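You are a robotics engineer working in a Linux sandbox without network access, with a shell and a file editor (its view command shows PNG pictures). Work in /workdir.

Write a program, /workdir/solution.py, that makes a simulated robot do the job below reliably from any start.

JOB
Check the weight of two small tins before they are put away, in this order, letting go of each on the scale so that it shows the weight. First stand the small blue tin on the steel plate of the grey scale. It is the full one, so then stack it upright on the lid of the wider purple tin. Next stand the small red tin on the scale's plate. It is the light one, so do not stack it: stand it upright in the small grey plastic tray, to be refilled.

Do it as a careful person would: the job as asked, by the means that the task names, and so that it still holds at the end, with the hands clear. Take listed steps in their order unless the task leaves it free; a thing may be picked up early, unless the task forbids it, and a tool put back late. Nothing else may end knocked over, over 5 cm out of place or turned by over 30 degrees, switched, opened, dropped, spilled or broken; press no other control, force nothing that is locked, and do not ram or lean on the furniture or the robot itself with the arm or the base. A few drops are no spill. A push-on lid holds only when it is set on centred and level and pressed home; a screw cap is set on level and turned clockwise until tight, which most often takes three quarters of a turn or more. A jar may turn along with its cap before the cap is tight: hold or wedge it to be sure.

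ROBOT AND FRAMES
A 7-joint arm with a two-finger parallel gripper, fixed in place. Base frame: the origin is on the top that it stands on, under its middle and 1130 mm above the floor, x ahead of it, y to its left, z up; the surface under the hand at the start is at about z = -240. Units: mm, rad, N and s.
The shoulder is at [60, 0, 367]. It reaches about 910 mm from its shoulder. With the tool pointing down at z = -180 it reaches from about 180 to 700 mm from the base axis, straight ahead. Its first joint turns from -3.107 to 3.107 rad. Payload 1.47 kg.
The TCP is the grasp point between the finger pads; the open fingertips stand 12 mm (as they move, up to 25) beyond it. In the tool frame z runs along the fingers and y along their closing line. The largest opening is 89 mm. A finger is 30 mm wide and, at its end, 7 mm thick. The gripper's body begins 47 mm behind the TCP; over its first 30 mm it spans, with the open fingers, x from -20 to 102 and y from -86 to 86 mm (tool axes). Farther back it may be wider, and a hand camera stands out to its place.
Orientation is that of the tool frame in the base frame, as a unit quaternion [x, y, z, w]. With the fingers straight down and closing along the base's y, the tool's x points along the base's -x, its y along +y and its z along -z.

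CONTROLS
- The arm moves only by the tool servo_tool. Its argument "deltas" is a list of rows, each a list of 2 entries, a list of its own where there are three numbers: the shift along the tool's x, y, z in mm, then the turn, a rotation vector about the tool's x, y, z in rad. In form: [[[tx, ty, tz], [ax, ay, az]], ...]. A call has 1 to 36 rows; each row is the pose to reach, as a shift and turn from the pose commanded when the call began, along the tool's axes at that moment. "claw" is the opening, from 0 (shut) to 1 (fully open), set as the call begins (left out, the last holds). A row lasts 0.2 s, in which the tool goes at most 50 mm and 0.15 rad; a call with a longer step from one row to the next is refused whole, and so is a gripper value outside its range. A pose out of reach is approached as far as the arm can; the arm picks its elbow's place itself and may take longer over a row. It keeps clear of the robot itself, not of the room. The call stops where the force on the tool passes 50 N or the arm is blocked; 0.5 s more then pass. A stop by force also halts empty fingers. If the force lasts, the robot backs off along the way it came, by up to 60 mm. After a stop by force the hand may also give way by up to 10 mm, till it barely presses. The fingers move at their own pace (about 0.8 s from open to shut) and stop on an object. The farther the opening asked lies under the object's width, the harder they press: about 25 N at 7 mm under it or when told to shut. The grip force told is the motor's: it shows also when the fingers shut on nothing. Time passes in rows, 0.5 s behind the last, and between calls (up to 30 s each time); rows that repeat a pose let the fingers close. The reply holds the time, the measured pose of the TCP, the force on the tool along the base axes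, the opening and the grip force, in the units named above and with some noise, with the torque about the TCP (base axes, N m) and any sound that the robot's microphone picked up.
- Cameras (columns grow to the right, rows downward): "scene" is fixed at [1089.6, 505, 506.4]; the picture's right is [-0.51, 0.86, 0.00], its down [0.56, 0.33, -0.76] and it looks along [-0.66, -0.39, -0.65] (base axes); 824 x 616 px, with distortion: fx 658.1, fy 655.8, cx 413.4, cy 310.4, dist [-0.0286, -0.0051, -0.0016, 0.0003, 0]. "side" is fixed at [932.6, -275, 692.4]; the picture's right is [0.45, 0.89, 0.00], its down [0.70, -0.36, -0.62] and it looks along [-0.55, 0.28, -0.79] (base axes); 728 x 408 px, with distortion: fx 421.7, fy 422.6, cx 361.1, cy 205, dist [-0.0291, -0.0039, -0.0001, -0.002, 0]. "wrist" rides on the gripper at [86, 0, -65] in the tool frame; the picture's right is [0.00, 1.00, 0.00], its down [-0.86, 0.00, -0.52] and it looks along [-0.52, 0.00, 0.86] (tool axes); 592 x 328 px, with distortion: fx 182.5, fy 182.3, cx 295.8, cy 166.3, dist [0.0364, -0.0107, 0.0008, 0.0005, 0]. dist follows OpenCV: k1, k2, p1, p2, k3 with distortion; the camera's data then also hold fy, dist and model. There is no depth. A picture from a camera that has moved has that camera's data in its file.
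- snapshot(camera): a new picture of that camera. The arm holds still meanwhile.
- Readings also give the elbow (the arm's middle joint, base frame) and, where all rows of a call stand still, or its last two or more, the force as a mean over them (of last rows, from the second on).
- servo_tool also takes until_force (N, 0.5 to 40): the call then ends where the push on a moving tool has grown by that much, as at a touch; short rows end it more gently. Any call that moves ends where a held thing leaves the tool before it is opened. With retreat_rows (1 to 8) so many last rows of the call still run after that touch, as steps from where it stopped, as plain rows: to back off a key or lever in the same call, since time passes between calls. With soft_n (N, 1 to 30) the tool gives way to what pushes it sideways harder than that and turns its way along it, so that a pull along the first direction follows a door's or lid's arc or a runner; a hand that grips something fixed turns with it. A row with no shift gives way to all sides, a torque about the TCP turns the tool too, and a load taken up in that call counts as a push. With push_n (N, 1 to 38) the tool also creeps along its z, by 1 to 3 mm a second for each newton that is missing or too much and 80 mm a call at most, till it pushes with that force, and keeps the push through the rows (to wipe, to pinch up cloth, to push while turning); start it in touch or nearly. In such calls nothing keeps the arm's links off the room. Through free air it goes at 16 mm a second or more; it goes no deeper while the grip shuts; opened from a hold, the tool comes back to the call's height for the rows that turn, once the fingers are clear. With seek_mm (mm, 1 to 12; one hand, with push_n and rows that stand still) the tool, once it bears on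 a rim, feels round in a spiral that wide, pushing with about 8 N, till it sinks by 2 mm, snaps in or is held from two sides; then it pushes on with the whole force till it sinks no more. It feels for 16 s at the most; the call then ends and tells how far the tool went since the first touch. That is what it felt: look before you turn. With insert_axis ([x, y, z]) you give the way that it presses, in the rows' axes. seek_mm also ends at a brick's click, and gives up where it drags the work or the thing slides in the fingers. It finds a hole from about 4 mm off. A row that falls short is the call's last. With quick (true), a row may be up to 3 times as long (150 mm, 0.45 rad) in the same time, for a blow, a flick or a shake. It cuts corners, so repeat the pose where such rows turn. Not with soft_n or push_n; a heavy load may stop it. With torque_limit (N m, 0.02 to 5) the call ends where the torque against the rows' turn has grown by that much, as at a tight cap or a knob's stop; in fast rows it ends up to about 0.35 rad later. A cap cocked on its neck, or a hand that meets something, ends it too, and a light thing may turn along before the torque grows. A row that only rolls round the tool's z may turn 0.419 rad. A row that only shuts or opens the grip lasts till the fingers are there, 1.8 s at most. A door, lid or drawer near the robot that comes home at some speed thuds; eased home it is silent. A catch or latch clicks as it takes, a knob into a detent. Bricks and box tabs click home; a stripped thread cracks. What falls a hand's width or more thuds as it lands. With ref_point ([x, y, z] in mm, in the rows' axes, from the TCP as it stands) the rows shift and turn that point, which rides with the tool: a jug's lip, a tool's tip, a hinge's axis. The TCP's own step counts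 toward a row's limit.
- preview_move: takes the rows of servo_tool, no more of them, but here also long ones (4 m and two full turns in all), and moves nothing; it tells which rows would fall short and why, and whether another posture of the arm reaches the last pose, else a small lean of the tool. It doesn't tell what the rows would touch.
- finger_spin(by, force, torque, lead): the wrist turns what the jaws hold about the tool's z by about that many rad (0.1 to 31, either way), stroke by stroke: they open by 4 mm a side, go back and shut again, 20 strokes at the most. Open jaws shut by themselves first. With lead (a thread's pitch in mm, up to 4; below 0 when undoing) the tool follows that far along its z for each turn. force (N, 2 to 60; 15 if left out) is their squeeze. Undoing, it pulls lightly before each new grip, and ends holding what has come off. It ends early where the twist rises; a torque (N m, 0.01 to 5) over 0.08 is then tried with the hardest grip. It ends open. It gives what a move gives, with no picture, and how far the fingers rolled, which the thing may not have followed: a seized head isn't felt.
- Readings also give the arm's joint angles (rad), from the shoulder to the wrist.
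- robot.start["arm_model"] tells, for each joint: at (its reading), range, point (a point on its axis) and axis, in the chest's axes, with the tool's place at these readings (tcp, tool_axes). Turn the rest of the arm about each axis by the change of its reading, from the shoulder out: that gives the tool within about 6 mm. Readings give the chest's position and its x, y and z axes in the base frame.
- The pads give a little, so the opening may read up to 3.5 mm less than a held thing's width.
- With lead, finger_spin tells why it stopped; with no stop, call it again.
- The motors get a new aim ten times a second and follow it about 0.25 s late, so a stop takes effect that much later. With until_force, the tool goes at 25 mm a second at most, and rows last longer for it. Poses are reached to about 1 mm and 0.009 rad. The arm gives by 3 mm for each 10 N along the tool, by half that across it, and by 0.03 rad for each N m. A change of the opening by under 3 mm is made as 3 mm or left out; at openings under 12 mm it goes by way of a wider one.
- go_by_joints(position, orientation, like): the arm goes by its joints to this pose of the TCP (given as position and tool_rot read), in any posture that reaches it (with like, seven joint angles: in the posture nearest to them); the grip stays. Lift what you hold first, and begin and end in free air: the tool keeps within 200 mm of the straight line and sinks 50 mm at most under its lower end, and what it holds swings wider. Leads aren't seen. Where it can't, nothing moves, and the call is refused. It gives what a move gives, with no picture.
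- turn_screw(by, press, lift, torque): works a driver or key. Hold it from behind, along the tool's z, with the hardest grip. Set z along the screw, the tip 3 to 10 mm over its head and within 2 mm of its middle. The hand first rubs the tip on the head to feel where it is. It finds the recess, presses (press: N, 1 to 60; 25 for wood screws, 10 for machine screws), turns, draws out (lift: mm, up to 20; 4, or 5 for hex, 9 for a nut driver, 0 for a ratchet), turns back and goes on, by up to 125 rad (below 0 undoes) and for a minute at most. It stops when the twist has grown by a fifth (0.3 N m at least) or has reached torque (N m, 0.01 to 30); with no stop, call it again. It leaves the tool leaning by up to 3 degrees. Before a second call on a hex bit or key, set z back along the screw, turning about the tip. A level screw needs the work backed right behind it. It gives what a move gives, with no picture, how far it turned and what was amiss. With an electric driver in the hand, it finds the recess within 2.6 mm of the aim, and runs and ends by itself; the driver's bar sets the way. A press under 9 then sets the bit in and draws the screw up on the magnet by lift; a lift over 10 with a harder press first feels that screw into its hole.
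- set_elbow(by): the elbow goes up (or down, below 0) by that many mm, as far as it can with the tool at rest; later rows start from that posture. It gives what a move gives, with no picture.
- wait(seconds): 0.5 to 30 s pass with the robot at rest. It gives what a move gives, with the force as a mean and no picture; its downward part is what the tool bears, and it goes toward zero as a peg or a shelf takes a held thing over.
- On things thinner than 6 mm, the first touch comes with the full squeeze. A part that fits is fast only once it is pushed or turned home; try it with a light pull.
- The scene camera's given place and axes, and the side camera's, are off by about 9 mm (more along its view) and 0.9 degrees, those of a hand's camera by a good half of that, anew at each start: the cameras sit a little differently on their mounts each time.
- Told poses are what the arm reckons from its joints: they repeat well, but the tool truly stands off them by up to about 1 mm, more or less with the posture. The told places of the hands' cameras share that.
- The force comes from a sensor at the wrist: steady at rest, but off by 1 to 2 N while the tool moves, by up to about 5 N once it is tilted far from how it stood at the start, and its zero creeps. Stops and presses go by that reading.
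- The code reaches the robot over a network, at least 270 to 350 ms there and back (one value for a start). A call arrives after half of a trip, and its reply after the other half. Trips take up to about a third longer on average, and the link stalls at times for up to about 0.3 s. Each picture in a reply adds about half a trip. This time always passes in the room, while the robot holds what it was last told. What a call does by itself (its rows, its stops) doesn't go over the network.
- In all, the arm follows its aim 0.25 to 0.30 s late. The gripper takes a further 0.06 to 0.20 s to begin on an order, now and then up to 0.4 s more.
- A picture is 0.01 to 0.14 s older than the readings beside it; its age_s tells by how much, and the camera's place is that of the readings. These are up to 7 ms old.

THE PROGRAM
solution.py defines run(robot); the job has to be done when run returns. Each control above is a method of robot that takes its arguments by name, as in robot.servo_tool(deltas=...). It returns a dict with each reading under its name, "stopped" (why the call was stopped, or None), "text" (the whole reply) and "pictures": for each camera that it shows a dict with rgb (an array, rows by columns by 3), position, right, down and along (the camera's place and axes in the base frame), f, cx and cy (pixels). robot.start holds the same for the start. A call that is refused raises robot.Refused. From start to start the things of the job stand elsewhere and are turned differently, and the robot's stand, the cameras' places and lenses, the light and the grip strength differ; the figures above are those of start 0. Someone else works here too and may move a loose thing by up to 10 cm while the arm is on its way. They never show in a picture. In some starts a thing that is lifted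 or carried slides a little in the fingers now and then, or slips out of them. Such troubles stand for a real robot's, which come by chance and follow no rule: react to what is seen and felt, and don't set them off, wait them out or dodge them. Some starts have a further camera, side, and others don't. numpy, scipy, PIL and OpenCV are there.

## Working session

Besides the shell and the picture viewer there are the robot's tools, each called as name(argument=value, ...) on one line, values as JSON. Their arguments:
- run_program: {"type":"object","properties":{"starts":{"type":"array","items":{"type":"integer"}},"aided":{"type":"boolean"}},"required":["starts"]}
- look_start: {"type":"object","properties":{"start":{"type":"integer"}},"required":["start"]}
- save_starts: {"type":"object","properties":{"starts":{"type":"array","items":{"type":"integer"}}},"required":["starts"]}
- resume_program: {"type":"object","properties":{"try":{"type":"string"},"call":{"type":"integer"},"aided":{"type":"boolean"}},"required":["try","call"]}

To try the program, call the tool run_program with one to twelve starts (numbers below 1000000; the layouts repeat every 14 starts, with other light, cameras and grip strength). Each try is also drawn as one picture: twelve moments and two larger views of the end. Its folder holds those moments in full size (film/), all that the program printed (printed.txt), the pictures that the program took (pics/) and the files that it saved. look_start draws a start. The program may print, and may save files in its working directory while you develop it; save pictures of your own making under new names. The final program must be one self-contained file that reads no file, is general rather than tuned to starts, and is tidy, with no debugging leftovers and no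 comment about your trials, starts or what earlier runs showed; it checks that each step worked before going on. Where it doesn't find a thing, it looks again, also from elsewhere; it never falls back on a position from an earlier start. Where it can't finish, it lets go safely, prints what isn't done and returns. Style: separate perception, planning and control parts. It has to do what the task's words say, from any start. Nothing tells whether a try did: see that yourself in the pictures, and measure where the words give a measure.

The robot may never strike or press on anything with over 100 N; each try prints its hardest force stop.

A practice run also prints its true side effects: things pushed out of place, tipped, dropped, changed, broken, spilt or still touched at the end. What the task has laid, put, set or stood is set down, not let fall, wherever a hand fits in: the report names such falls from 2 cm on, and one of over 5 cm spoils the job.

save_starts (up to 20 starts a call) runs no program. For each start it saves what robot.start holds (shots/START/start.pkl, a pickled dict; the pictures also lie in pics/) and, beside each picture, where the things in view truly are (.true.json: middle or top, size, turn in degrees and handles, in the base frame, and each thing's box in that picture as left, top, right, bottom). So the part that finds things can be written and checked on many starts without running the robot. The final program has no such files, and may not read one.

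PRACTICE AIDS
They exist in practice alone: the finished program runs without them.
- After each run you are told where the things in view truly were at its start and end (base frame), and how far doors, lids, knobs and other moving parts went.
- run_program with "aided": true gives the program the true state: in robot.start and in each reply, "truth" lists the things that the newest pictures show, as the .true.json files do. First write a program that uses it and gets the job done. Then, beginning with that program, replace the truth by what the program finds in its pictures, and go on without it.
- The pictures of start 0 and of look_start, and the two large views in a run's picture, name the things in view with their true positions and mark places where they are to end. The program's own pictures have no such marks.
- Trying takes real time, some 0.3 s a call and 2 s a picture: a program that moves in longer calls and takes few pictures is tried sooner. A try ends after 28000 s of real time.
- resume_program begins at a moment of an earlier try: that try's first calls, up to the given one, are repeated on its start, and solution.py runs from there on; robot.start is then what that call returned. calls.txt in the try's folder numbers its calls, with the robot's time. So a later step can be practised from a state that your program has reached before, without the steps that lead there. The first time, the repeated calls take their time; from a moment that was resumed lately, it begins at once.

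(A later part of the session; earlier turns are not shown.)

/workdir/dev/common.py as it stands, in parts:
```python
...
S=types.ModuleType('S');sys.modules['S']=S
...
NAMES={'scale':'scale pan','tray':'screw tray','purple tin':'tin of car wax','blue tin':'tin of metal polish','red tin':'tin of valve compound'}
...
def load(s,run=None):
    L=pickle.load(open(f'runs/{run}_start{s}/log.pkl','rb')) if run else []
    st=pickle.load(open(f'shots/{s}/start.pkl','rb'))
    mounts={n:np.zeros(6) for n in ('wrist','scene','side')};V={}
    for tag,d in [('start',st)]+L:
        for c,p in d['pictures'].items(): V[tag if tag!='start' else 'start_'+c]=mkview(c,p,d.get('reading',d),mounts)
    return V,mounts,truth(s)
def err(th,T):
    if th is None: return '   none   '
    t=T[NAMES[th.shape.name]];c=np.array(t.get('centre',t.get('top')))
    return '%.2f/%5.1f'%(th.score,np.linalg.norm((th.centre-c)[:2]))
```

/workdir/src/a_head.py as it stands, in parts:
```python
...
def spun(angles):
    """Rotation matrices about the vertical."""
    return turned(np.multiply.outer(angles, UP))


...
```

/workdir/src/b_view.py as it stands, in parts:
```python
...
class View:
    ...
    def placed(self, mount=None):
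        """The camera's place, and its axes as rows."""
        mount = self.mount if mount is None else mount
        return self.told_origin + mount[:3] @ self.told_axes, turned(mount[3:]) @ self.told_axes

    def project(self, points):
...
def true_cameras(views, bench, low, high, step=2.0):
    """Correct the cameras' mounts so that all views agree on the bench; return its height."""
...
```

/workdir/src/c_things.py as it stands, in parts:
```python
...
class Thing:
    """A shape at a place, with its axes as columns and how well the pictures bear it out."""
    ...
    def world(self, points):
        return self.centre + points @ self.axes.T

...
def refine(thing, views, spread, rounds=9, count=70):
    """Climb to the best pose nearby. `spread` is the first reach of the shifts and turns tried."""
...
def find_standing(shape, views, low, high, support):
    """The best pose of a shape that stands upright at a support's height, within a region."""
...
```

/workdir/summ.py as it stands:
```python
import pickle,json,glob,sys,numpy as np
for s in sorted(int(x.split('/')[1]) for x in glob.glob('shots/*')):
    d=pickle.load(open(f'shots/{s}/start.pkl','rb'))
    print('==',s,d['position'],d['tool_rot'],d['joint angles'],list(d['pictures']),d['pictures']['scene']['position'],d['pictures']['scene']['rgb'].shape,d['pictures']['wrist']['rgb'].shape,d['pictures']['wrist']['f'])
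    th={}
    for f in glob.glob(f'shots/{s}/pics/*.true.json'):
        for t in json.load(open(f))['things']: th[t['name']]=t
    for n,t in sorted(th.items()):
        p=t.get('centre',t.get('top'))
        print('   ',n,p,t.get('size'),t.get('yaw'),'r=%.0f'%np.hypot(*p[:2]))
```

View /workdir/start0/pics/000_scene.png

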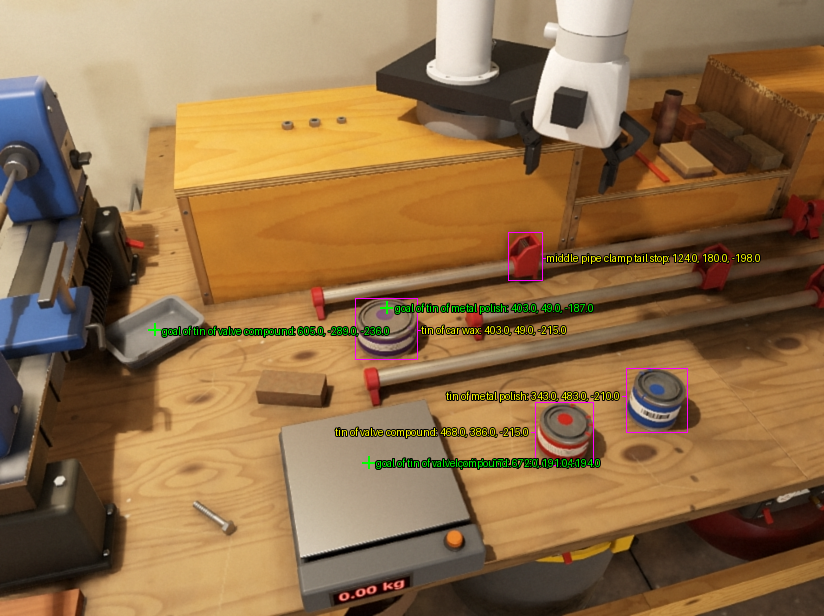

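```bash
cd /workdir && python3 summ.py | head -30; cat > dev/u2.py <<'EOF'
from common import *
run=sys.argv[1]
for s in map(int,sys.argv[2:]):
    V,m,T=load(s,run);t=time.time()
    survey=[v for k,v in V.items() if k.startswith('v') or k.startswith('start')]
    low,high=np.array([100.,-620,0]),np.array([950.,700,0])
    bench=S.true_cameras(survey,-240.,low,high)
    t1=time.time()
    print(s,'bench %.1f'%bench,{k:x*[1,1,1,1000,1000,1000] for k,x in m.items()},'%.1fs'%(t1-t))
    pickle.dump((m,bench),open(f'dev/c{run}_{s}.pkl','wb'))
    o=[]
    for sh in S.SHAPES:
        t=time.time()
        th=S.find_standing(sh,survey,low,high,bench);o.append(err(th,T)+' (%.1fs)'%(time.time()-t))
    print('   ',' '.join(o))
EOF
cd /workdir && PYTHONPATH=dev python3 dev/u2.py 005 0 7 11 6 9 8
```

```text
== 0 [350.8, 295.9, 120.2] [0.0, 1.0, 0.0, 0.001] [0.668, 0.232, 0.12, 2.454, -0.063, 0.456, -2.3] ['scene', 'wrist', 'side'] [1089.6  505.   506.4] (616, 824, 3) (328, 592, 3) 182.5
    middle pipe clamp tail stop [124.0, 180.0, -198.0] None None r=219
    scale pan [672.0, 191.0, -194.0] [200.0, 200.0] 135.0 r=699
    screw tray [605.0, -289.0, -236.0] [126.0, 86.0] 167.0 r=670
    tin of car wax [403.0, 49.0, -215.0] [102.0, 99.0, 50.0] -135.0 r=406
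    tin of metal polish [343.0, 483.0, -210.0] [74.0, 72.0, 60.0] -20.0 r=592
    tin of valve compound [468.0, 386.0, -215.0] [74.0, 72.0, 50.0] -149.0 r=607
== 1 [368.8, -198.1, 119.6] [0.0, 1.0, 0.001, 0.0] [-0.082, 0.133, -0.464, 2.623, 0.152, 0.405, 2.459] ['scene', 'wrist', 'side'] [-106.1  620.9  432.9] (616, 824, 3) (328, 592, 3) 182.5
    hex nut [156.0, -198.0, 4.0] [18.0, 16.0, 8.0] -135.0 r=252
    lathe mandrel [713.0, -376.0, 50.0] None None r=806
    lathe speed dial [515.0, -479.0, 10.0] None None r=703
    lathe switch [475.0, -461.0, -178.0] None None r=662
    scale pan [672.0, 191.0, -194.0] [200.0, 200.0] 135.0 r=699
    screw tray [600.0, -250.0, -225.0] [140.0, 100.0, 30.0] 76.0 r=650
    tin of car wax [429.0, 31.0, -215.0] [102.0, 99.0, 50.0] 116.0 r=430
    tin of metal polish [439.0, 467.0, -210.0] [74.0, 72.0, 60.0] -146.0 r=641
    tin of valve compound [486.0, 350.0, -215.0] [74.0, 72.0, 50.0] -154.0 r=599
== 2 [335.9, 412.6, 119.9] [0.0, 1.0, 0.0, 0.0] [0.883, 0.428, 0.096, 2.14, -0.072, 0.576, -2.108] ['scene', 'wrist', 'side'] [837.5 557.6 591.7] (616, 824, 3) (328, 592, 3) 182.5
    long pipe clamp [117.0, 499.0, -201.0] [1160.0, 60.0, 77.0] -45.0 r=513
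    middle pipe clamp tail stop [124.0, 180.0, -198.0] None None r=219
    scale pan [672.0, 191.0, -194.0] [200.0, 200.0] 135.0 r=699
    screw tray [558.0, -262.0, -236.0] [126.0, 86.0] -71.0 r=616
    tin of car wax [375.0, 82.0, -215.0] [102.0, 99.0, 50.0] 41.0 r=384
    tin of metal polish [528.0, 320.0, -210.0] [74.0, 72.0, 60.0] -117.0 r=617
    tin of valve compound [398.0, 398.0, -215.0] [74.0, 72.0, 50.0] 138.0 r=563
== 3 [307.8, 394.0, 120.1] [0.0, 1.0, 0.0, 0.0] [0.911, 0.354, 0.094, 2.262, -0.065, 0.527, -2.086] ['scene', 'wrist', 'side'] [750.3 741.4 522.4] (616, 824, 3) (328, 592, 3) 182.5
    middle pipe clamp tail stop [124.0, 251.0, -198.0] None None r=280
    scale pan [672.0, 262.0, -194.0] [200.0, 200.0] 135.0 r=721
    screw tray [571.0, -218.0, -236.0] [126.0, 86.0] -20.0 r=611
    tin of car wax [403.0, 120.0, -215.0] [102.0, 99.0, 50.0] -135.0 r=420Traceback (most recent call last):
  File "/workdir/dev/u2.py", line 1, in <module>
    from common import *
  File "/workdir/dev/common.py", line 2, in <module>
    import numpy as np,cv2
ModuleNotFoundError: No module named 'cv2'
```

```bash
cd /workdir && python3 dev/u2.py 005 0 7 11 6 9 8; python3 summ.py | grep -v -E "clamp|lathe|nut|block|bolt" | cut -c1-130 | awk 'NR<=84'
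```

```text
0 bench -239.7 {'wrist': array([ 3.2 ,  1.2 ,  4.54,  5.71, -1.44, -2.32]), 'scene': array([-5.52, -4.26, -9.96, -7.45, -8.01, -2.62]), 'side': array([ 0.17,  0.98,  6.2 , -4.11, -8.5 , -1.49])} 8.8s
    0.87/  0.1 (12.8s) 0.81/  9.4 (5.9s) 0.66/  0.6 (2.9s) 0.66/  0.5 (3.3s) 0.74/  1.1 (3.8s)
7 bench -240.6 {'wrist': array([ 2.74,  2.08,  3.95,  4.33, -2.43,  2.07]), 'scene': array([ 3.54, -5.6 ,  3.78, -2.17,  2.76, -3.88]), 'side': array([ 1.87,  3.02, -1.3 ,  7.79, -8.05,  1.58])} 7.5s
    0.88/  0.7 (12.1s) 0.82/  0.9 (5.6s) 0.73/  0.6 (2.9s) 0.63/  0.3 (3.2s) 0.74/  0.3 (4.2s)
11 bench -241.2 {'wrist': array([ 6.8 , -2.13, -4.  ,  7.28,  1.68,  4.09]), 'scene': array([ 4.46,  0.34,  9.18,  7.07, -4.97, -6.87]), 'side': array([ 2.51, -1.35, 15.26, -0.11, -0.8 , -0.05])} 7.4s
    0.88/  2.7 (10.8s) 0.82/  9.2 (5.4s) 0.64/  1.6 (2.8s) 0.74/  1.4 (2.9s) 0.72/  2.3 (3.6s)
6 bench -239.6 {'wrist': array([-0.69,  0.26, -5.05, -0.83,  1.49,  2.68]), 'scene': array([-2.88, -0.23,  3.18, -7.37,  2.38,  2.87]), 'side': array([ 2.23, -2.09,  2.02,  5.25,  2.66,  7.38])} 7.3s
    0.87/  1.3 (12.3s) 0.81/  1.1 (6.0s) 0.65/  0.8 (2.9s) 0.71/  1.3 (2.9s) 0.73/  1.1 (3.6s)
9 bench -240.1 {'wrist': array([ 0.95, -1.31, -3.68,  1.64,  5.28,  5.8 ]), 'scene': array([ 0.05, -1.59, -3.88, -0.32, 16.28, -9.5 ]), 'side': array([-2.28, -0.37,  0.07,  5.53,  5.3 ,  1.12])} 7.2s
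    0.87/  0.9 (11.2s) 0.83/  1.0 (5.3s) 0.71/  1.9 (2.8s) 0.74/  0.7 (3.0s) 0.75/  0.2 (3.7s)
8 bench -241.4 {'wrist': array([  3.7 ,   2.79, -11.08,  -9.98,  -2.96,  -2.08]), 'scene': array([-4.57,  5.92, -3.72, -1.09,  1.81,  1.21]), 'side': array([-2.72,  1.04, -0.24,  3.65, -3.36, -2.33])} 7.2s
    0.86/  2.8 (15.6s) 0.83/  6.8 (7.5s) 0.71/  0.4 (2.7s) 0.77/  2.6 (3.0s) 0.77/  0.7 (3.5s)
== 0 [350.8, 295.9, 120.2] [0.0, 1.0, 0.0, 0.001] [0.668, 0.232, 0.12, 2.454, -0.063, 0.456, -2.3] ['scene', 'wrist', 'side'] [108
    scale pan [672.0, 191.0, -194.0] [200.0, 200.0] 135.0 r=699
    screw tray [605.0, -289.0, -236.0] [126.0, 86.0] 167.0 r=670
    tin of car wax [403.0, 49.0, -215.0] [102.0, 99.0, 50.0] -135.0 r=406
    tin of metal polish [343.0, 483.0, -210.0] [74.0, 72.0, 60.0] -20.0 r=592
    tin of valve compound [468.0, 386.0, -215.0] [74.0, 72.0, 50.0] -149.0 r=607
== 1 [368.8, -198.1, 119.6] [0.0, 1.0, 0.001, 0.0] [-0.082, 0.133, -0.464, 2.623, 0.152, 0.405, 2.459] ['scene', 'wrist', 'side'] 
    scale pan [672.0, 191.0, -194.0] [200.0, 200.0] 135.0 r=699
    screw tray [600.0, -250.0, -225.0] [140.0, 100.0, 30.0] 76.0 r=650
    tin of car wax [429.0, 31.0, -215.0] [102.0, 99.0, 50.0] 116.0 r=430
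    tin of metal polish [439.0, 467.0, -210.0] [74.0, 72.0, 60.0] -146.0 r=641
    tin of valve compound [486.0, 350.0, -215.0] [74.0, 72.0, 50.0] -154.0 r=599
== 2 [335.9, 412.6, 119.9] [0.0, 1.0, 0.0, 0.0] [0.883, 0.428, 0.096, 2.14, -0.072, 0.576, -2.108] ['scene', 'wrist', 'side'] [837
    scale pan [672.0, 191.0, -194.0] [200.0, 200.0] 135.0 r=699
    screw tray [558.0, -262.0, -236.0] [126.0, 86.0] -71.0 r=616
    tin of car wax [375.0, 82.0, -215.0] [102.0, 99.0, 50.0] 41.0 r=384
    tin of metal polish [528.0, 320.0, -210.0] [74.0, 72.0, 60.0] -117.0 r=617
    tin of valve compound [398.0, 398.0, -215.0] [74.0, 72.0, 50.0] 138.0 r=563
== 3 [307.8, 394.0, 120.1] [0.0, 1.0, 0.0, 0.0] [0.911, 0.354, 0.094, 2.262, -0.065, 0.527, -2.086] ['scene', 'wrist', 'side'] [75
    scale pan [672.0, 262.0, -194.0] [200.0, 200.0] 135.0 r=721
    screw tray [571.0, -218.0, -236.0] [126.0, 86.0] -20.0 r=611
    tin of car wax [403.0, 120.0, -215.0] [102.0, 99.0, 50.0] -135.0 r=420
    tin of metal polish [462.0, 449.0, -210.0] [74.0, 72.0, 60.0] 7.0 r=644
    tin of valve compound [602.0, 468.0, -215.0] [74.0, 72.0, 50.0] 63.0 r=763
== 4 [342.4, 227.3, 119.9] [-0.001, 1.0, 0.0, 0.0] [0.321, 0.112, 0.339, 2.639, -0.096, 0.398, -2.396] ['scene', 'wrist', 'side'] 
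    scale pan [672.0, 262.0, -194.0] [200.0, 200.0] 135.0 r=721
    screw tray [690.0, -41.0, -236.0] [126.0, 86.0] 71.0 r=691
    tin of car wax [403.0, 120.0, -215.0] [102.0, 99.0, 50.0] -135.0 r=420
    tin of metal polish [414.0, 501.0, -210.0] [74.0, 72.0, 60.0] -89.0 r=650
    tin of valve compound [585.0, 460.0, -215.0] [74.0, 72.0, 50.0] 50.0 r=744
== 5 [606.1, 209.0, 120.5] [-0.001, 1.0, 0.001, 0.0] [-0.279, 0.85, 0.784, 1.703, -0.735, 0.906, -2.334] ['scene', 'wrist', 'side'
    bench scale [686.0, 205.0, -216.0] [220.0, 260.0, 48.0] 135.0 r=716
    sanding blank [587.0, -7.0, -225.0] [100.0, 45.0, 30.0] -65.0 r=587
    scale pan [672.0, 191.0, -194.0] [200.0, 200.0] 135.0 r=699
    scale plate [672.0, 191.0, -197.0] None None r=699
    screw tray [595.0, -214.0, -236.0] [126.0, 86.0] -130.0 r=632
    tare button [711.0, 336.0, -184.0] None None r=786
    tin of car wax [403.0, 50.0, -215.0] [102.0, 99.0, 50.0] -135.0 r=406
    tin of metal polish [481.0, 279.0, -210.0] [74.0, 72.0, 60.0] 105.0 r=556
    tin of valve compound [435.0, 438.0, -215.0] [74.0, 72.0, 50.0] 64.0 r=617
== 6 [627.8, 129.7, 120.5] [0.0, 1.0, 0.0, 0.0] [-0.424, 0.843, 0.784, 1.714, -0.737, 0.902, -2.47] ['scene', 'wrist', 'side'] [22
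    bench scale [686.0, 205.0, -216.0] [220.0, 260.0, 48.0] 135.0 r=716
    sanding blank [587.0, -7.0, -225.0] [100.0, 45.0, 30.0] -65.0 r=587
    scale pan [672.0, 191.0, -194.0] [200.0, 200.0] 135.0 r=699
    scale plate [672.0, 191.0, -197.0] None None r=699
    screw tray [663.0, -215.0, -236.0] [126.0, 86.0] -30.0 r=697
    tailstock crank [985.0, -104.0, 61.0] None None r=990
    tare button [711.0, 336.0, -184.0] None None r=786
    tin of car wax [374.0, 96.0, -215.0] [102.0, 99.0, 50.0] 146.0 r=386
    tin of metal polish [448.0, 339.0, -210.0] [74.0, 72.0, 60.0] 151.0 r=562
    tin of valve compound [544.0, 436.0, -215.0] [74.0, 72.0, 50.0] 145.0 r=697
== 7 [456.0, -81.0, 120.0] [-0.001, 1.0, 0.0, 0.0] [0.831, 0.391, -0.967, 2.457, 0.646, 0.55, 2.47] ['scene', 'wrist', 'side'] [11
    sanding blank [587.0, -7.0, -225.0] [100.0, 45.0, 30.0] -65.0 r=587
    scale pan [672.0, 191.0, -194.0] [200.0, 200.0] 135.0 r=699
    screw tray [602.0, -300.0, -225.0] [140.0, 100.0, 30.0] -155.0 r=673
    tin of car wax [414.0, 32.0, -215.0] [102.0, 99.0, 50.0] -130.0 r=415
    tin of metal polish [368.0, 462.0, -210.0] [74.0, 72.0, 60.0] 70.0 r=591
    tin of valve compound [573.0, 425.0, -215.0] [74.0, 72.0, 50.0] -88.0 r=713
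== 8 [640.6, -18.3, 119.8] [-0.001, 1.0, 0.0, 0.0] [-0.773, 0.927, 0.922, 1.707, -0.878, 0.976, -2.655] ['scene', 'wrist', 'side']
    bench scale [686.0, 205.0, -216.0] [220.0, 260.0, 48.0] 135.0 r=716
    sanding blank [587.0, -7.0, -225.0] [100.0, 45.0, 30.0] -65.0 r=587
    scale pan [672.0, 191.0, -194.0] [200.0, 200.0] 135.0 r=699
    scale plate [672.0, 191.0, -197.0] None None r=699
    screw tray [745.0, -58.0, -225.0] [140.0, 100.0, 30.0] -46.0 r=747
    tailstock crank [985.0, -104.0, 61.0] None None r=990
    tin of car wax [441.0, 24.0, -215.0] [102.0, 99.0, 50.0] -42.0 r=442
    tin of metal polish [515.0, 462.0, -210.0] [74.0, 72.0, 60.0] 52.0 r=692
    tin of valve compound [430.0, 518.0, -215.0] [74.0, 72.0, 50.0] 132.0 r=673
== 9 [452.3, -99.1, 119.9] [0.0, 1.0, 0.0, 0.0] [0.81, 0.408, -0.991, 2.452, 0.675, 0.562, 2.403] ['scene', 'wrist', 'side'] [808.
    sanding blank [587.0, -7.0, -225.0] [100.0, 45.0, 30.0] -65.0 r=587
    scale pan [672.0, 191.0, -194.0] [200.0, 200.0] 135.0 r=699
    screw tray [672.0, -196.0, -225.0] [140.0, 100.0, 30.0] 111.0 r=700
    tin of car wax [403.0, 50.0, -215.0] [102.0, 99.0, 50.0] -135.0 r=406
    tin of metal polish [477.0, 341.0, -210.0] [74.0, 72.0, 60.0] -58.0 r=586
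    tin of valve compound [599.0, 415.0, -215.0] [74.0, 72.0, 50.0] -152.0 r=729
== 10 [448.8, -113.0, 120.0] [0.0, 1.0, 0.0, 0.0] [0.789, 0.422, -1.007, 2.449, 0.695, 0.571, 2.354] ['scene', 'wrist', 'side'] [ 
    sanding blank [587.0, -7.0, -225.0] [100.0, 45.0, 30.0] -65.0 r=587
    scale pan [672.0, 191.0, -194.0] [200.0, 200.0] 135.0 r=699
    screw tray [529.0, -177.0, -225.0] [140.0, 100.0, 30.0] -60.0 r=558
    tin of car wax [416.0, 40.0, -215.0] [102.0, 99.0, 50.0] 42.0 r=418
    tin of metal polish [463.0, 511.0, -210.0] [74.0, 72.0, 60.0] -116.0 r=690
    tin of valve compound [358.0, 420.0, -215.0] [74.0, 72.0, 50.0] 129.0 r=552
== 11 [267.6, 333.9, 119.6] [0.0, 1.0, -0.001, -0.001] [0.906, 0.183, 0.103, 2.531, -0.044, 0.431, -2.094] ['scene', 'wrist', 'sid
    scale pan [672.0, 191.0, -194.0] [200.0, 200.0] 135.0 r=699
```

```bash
cd /workdir && cat >> dev/common.py <<'EOF'
def cal(s,run):
    V,m,T=load(s,run);mm,bench=pickle.load(open(f'dev/c{run}_{s}.pkl','rb'))
    for k in m: m[k][:]=mm[k]
    return V,bench,T
def tthing(sh,T):
    t=T[NAMES[sh.name]];c=np.array(t.get('centre',t.get('top')),float);c[2]=-240+sh.lift
    return S.Thing(sh,c,S.spun(np.radians(t['yaw'])))
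def crop(v,things,size=150,zoom=3,cols=((0,255,0),(255,0,255),(255,255,0))):
    c=v.project(things[0].centre);o=np.round(c).astype(int)-size//2
    M=np.array([[zoom,0,-o[0]*zoom+(zoom-1)/2],[0,zoom,-o[1]*zoom+(zoom-1)/2]],float)
    im=cv2.warpAffine(v.rgb,M,(size*zoom,size*zoom),flags=cv2.INTER_CUBIC)
    for th,col in zip(things,cols):
        eye=v.placed()[0]
        for p in th.shape.patches:
            if p.cue=='step':
                w=th.world(p.points);f=((eye-w)*(p.normals@th.axes.T)).sum(1)>0
                for q in v.project(w[f]):
                    cv2.circle(im,tuple(np.round(M@np.r_[q,1]).astype(int).tolist()),1,col,-1)
    return im
def savegrid(ims,cols,name):
    while len(ims)%cols: ims.append(np.zeros_like(ims[0]))
    cv2.imwrite(name,np.vstack([np.hstack(ims[i:i+cols]) for i in range(0,len(ims),cols)])[...,::-1])
EOF
cat > dev/u3.py <<'EOF'
from common import *
ims=[]
for s in (0,11,8):
    V,bench,T=cal(s,'005')
    views=list(V.values())
    t=tthing(S.TRAY,T)
    th=S.find_standing(S.TRAY,views,t.centre-60,t.centre+60,bench)
    t2=S.refine(t,views,[2,2,0,0,0,.02])
    print(s,th.score,th.centre,np.degrees(np.arctan2(th.axes[1,0],th.axes[0,0])),t.centre,T['screw tray'],t2.score,t2.centre)
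    for k in ('v7','v8','v10'): ims.append(crop(V[k],[th,t],110,4))
savegrid(ims,3,'pics/tray.png')
EOF
python3 dev/u3.py
```

```text
0 0.8093389987692947 [ 606.4  -279.36 -209.73] 169.13350264125546 [ 605. -289. -210.] {'name': 'screw tray', 'top': [605.0, -289.0, -236.0], 'size': [126.0, 86.0], 'yaw': 167.0} 0.7820158141369999 [ 604.8  -288.24 -210.  ]
11 0.8281464876663669 [ 468.35 -131.95 -211.24] 43.23396014661812 [ 470. -133. -210.] {'name': 'screw tray', 'top': [470.0, -133.0, -236.0], 'size': [126.0, 86.0], 'yaw': 43.0} 0.8284176939840245 [ 468.51 -131.82 -210.  ]
8 0.8293036646681312 [ 741.32  -52.26 -211.37] 133.7507893260452 [ 745.  -58. -210.] {'name': 'screw tray', 'centre': [745.0, -58.0, -225.0], 'size': [140.0, 100.0, 30.0], 'yaw': -46.0, 'tilt': 0, 'foot_top_z': [-240.0, -210.0], 'box': [213, 193, 295, 254]} 0.8219699392275857 [ 744.85  -55.41 -210.  ]
```

View /workdir/pics/tray.png

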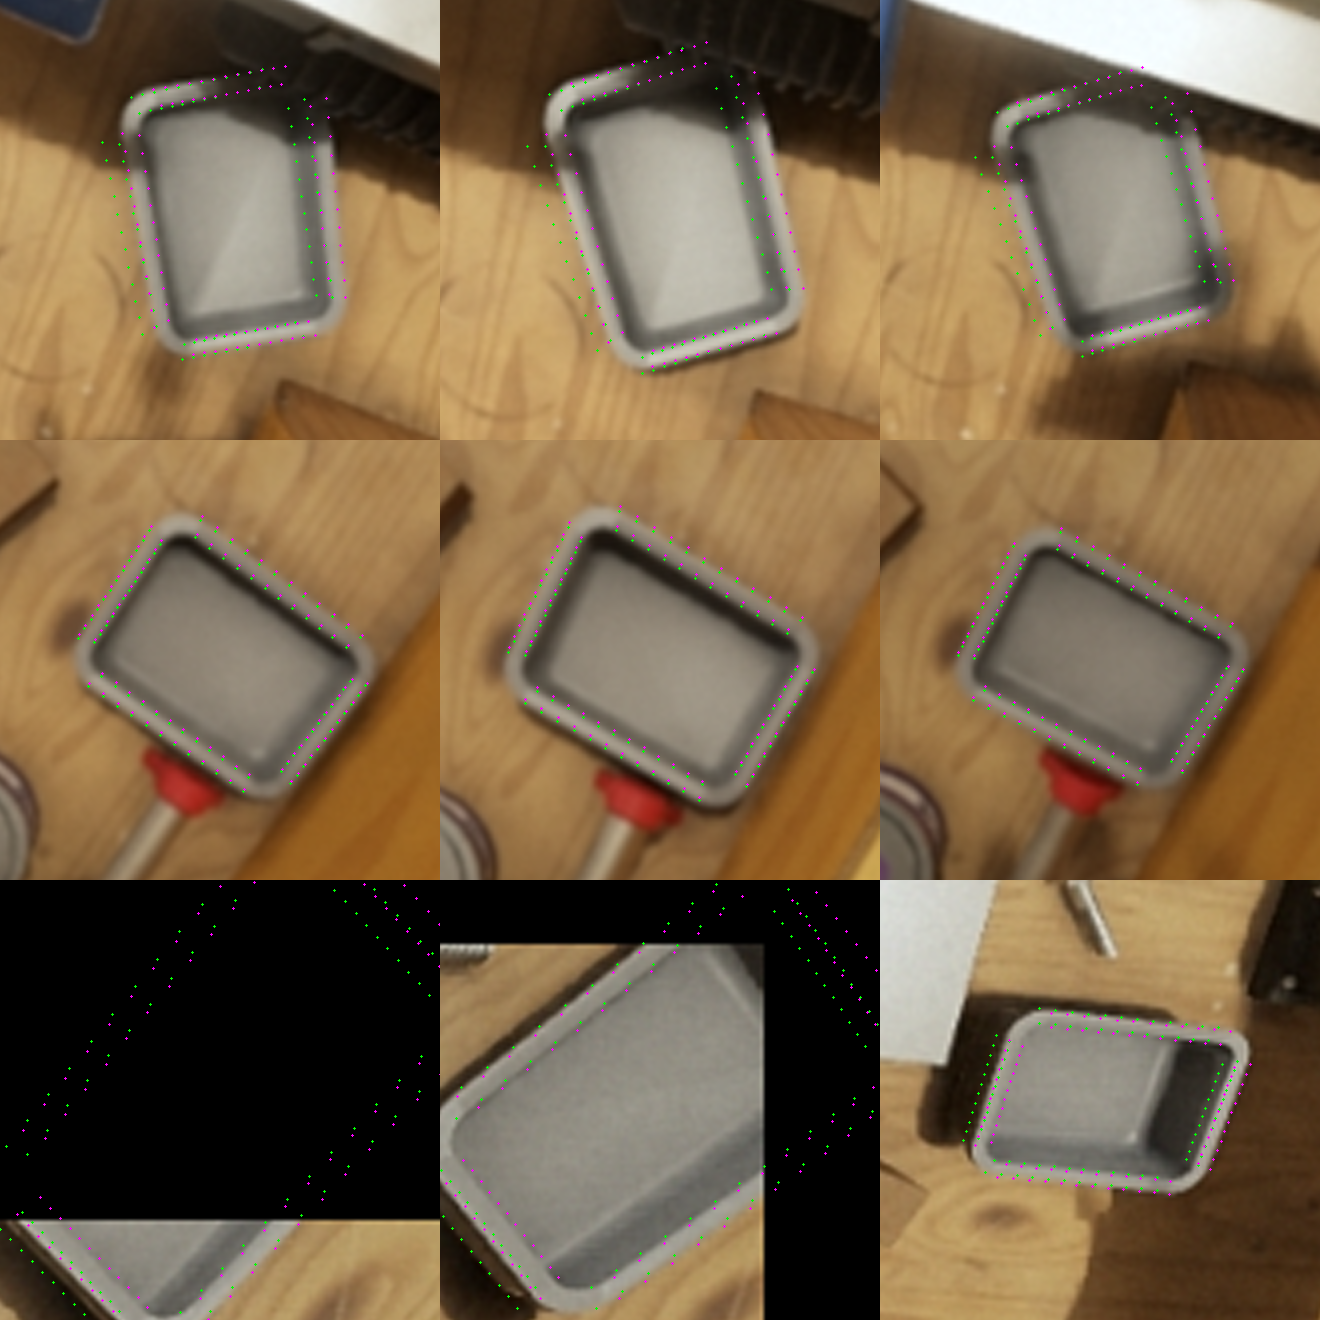

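```bash
cd /workdir && cat > dev/u4.py <<'EOF'
from common import *
V,m,T=load(3,'003')
print(list(V))
ims=[V[k].rgb for k in V if k.startswith(('red','blue'))][:11]
V,m,T=load(7,'004');print(list(V))
ims=ims[0:11:2]+[V[k].rgb for k in V if k.startswith('tin')]
savegrid(ims,3,'pics/close.png')
EOF
python3 dev/u4.py; cat exp/e1.py | head -50
```

```text
['start_scene', 'start_wrist', 'start_side', 'high', 'red1', 'red2', 'red3', 'red3s', 'red4', 'red4s', 'red5', 'red5s', 'red6', 'blue1', 'blue2', 'blue3', 'blue4', 'blue4s', 'blue5', 'sc1', 'sc2', 'sc2s']
['start_scene', 'start_wrist', 'start_side', 'v0', 'v1', 'v2', 'v3', 'v4', 'v5', 'v6', 'v7', 'v8', 'tin of car wax', 'tin of metal polish', 'tin of valve compound', 's']
def run(robot):
    a=A(robot)
    print(robot.start.keys())
    a.flip()
    print(a.last['text'])
    red=np.array(a.truth['tin of valve compound']['centre']);blue=np.array(a.truth['tin of metal polish']['centre'])
    y=az(red);u=np.array([np.cos(y),np.sin(y),0])
    a.move([60,0,-20]+u*560,pose(y,0));a.snap('high')
    for tilt in (20,30,35,40):
        for r in (680,690,695,700,705,710):
            try:
                o=robot.preview_move(deltas=a.rows([60,0,-200]+u*r,pose(y,np.radians(tilt)),200,.5))
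                print(tilt,r,o['text'] if r!=680 or tilt!=20 else o)
            except robot.Refused as e: print('ref',e)
    a.move([60,0,-80]+u*640,pose(y,np.radians(30)));a.snap('red1')
    a.move([60,0,-140]+u*680,pose(y,np.radians(33)));a.snap('red2')
    a.move([60,0,-200]+u*700,pose(y,np.radians(33)),step=10,until_force=8);a.snap('red3');a.snap('red3s','scene')
    print(a.last['text'])
    a.call('servo_tool',deltas=[[[0,0,0],[0,0,0]]],claw=0.6)
    print(a.last['text'])
    a.snap('red4');a.snap('red4s','scene')
    a.call('wait',seconds=1)
    a.move(a.p+[0,0,40],a.R,step=10);a.call('wait',seconds=1);a.snap('red5');a.snap('red5s','scene')
    a.move(a.p-u*30,a.R,step=10)
    a.move(a.p+[0,0,-50],a.R,step=4,until_force=4);print(a.last['text']);a.call('wait',seconds=1);
    a.call('servo_tool',deltas=[[[0,0,0],[0,0,0]]],claw=1)
    a.snap('red6')
    a.move(a.p+[0,0,100],a.R)
    y=az(blue);u=np.array([np.cos(y),np.sin(y),0])
    a.move(blue*[1,1,0]+[0,0,-100],pose(y,0));a.snap('blue1')
    a.move(blue*[1,1,0]+[0,0,-150],pose(y,0));a.snap('blue2')
    a.move(blue*[1,1,0]+[0,0,-203],pose(y,0),step=10,until_force=8);a.snap('blue3')
    a.call('wait',seconds=1)
    a.call('servo_tool',deltas=[[[0,0,0],[0,0,0]]],claw=0.6);a.snap('blue4');a.snap('blue4s','scene')
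    a.move(a.p+[0,0,80],a.R,step=15);a.call('wait',seconds=1);a.snap('blue5')
    sc=np.array(a.truth['scale pan']['top']);y=az(sc);u=np.array([np.cos(y),np.sin(y),0])
    a.move(sc-u*20+[0,0,70],pose(y,0));a.snap('sc1')
    a.move(sc-u*20+[0,0,30],pose(y,0),step=4,until_force=4);print(a.last['text']);a.call('wait',seconds=1)
    a.call('servo_tool',deltas=[[[0,0,0],[0,0,0]]],claw=1)
    a.move(a.p+[0,0,60],a.R);a.snap('sc2');a.snap('sc2s','scene')
    a.save()
```

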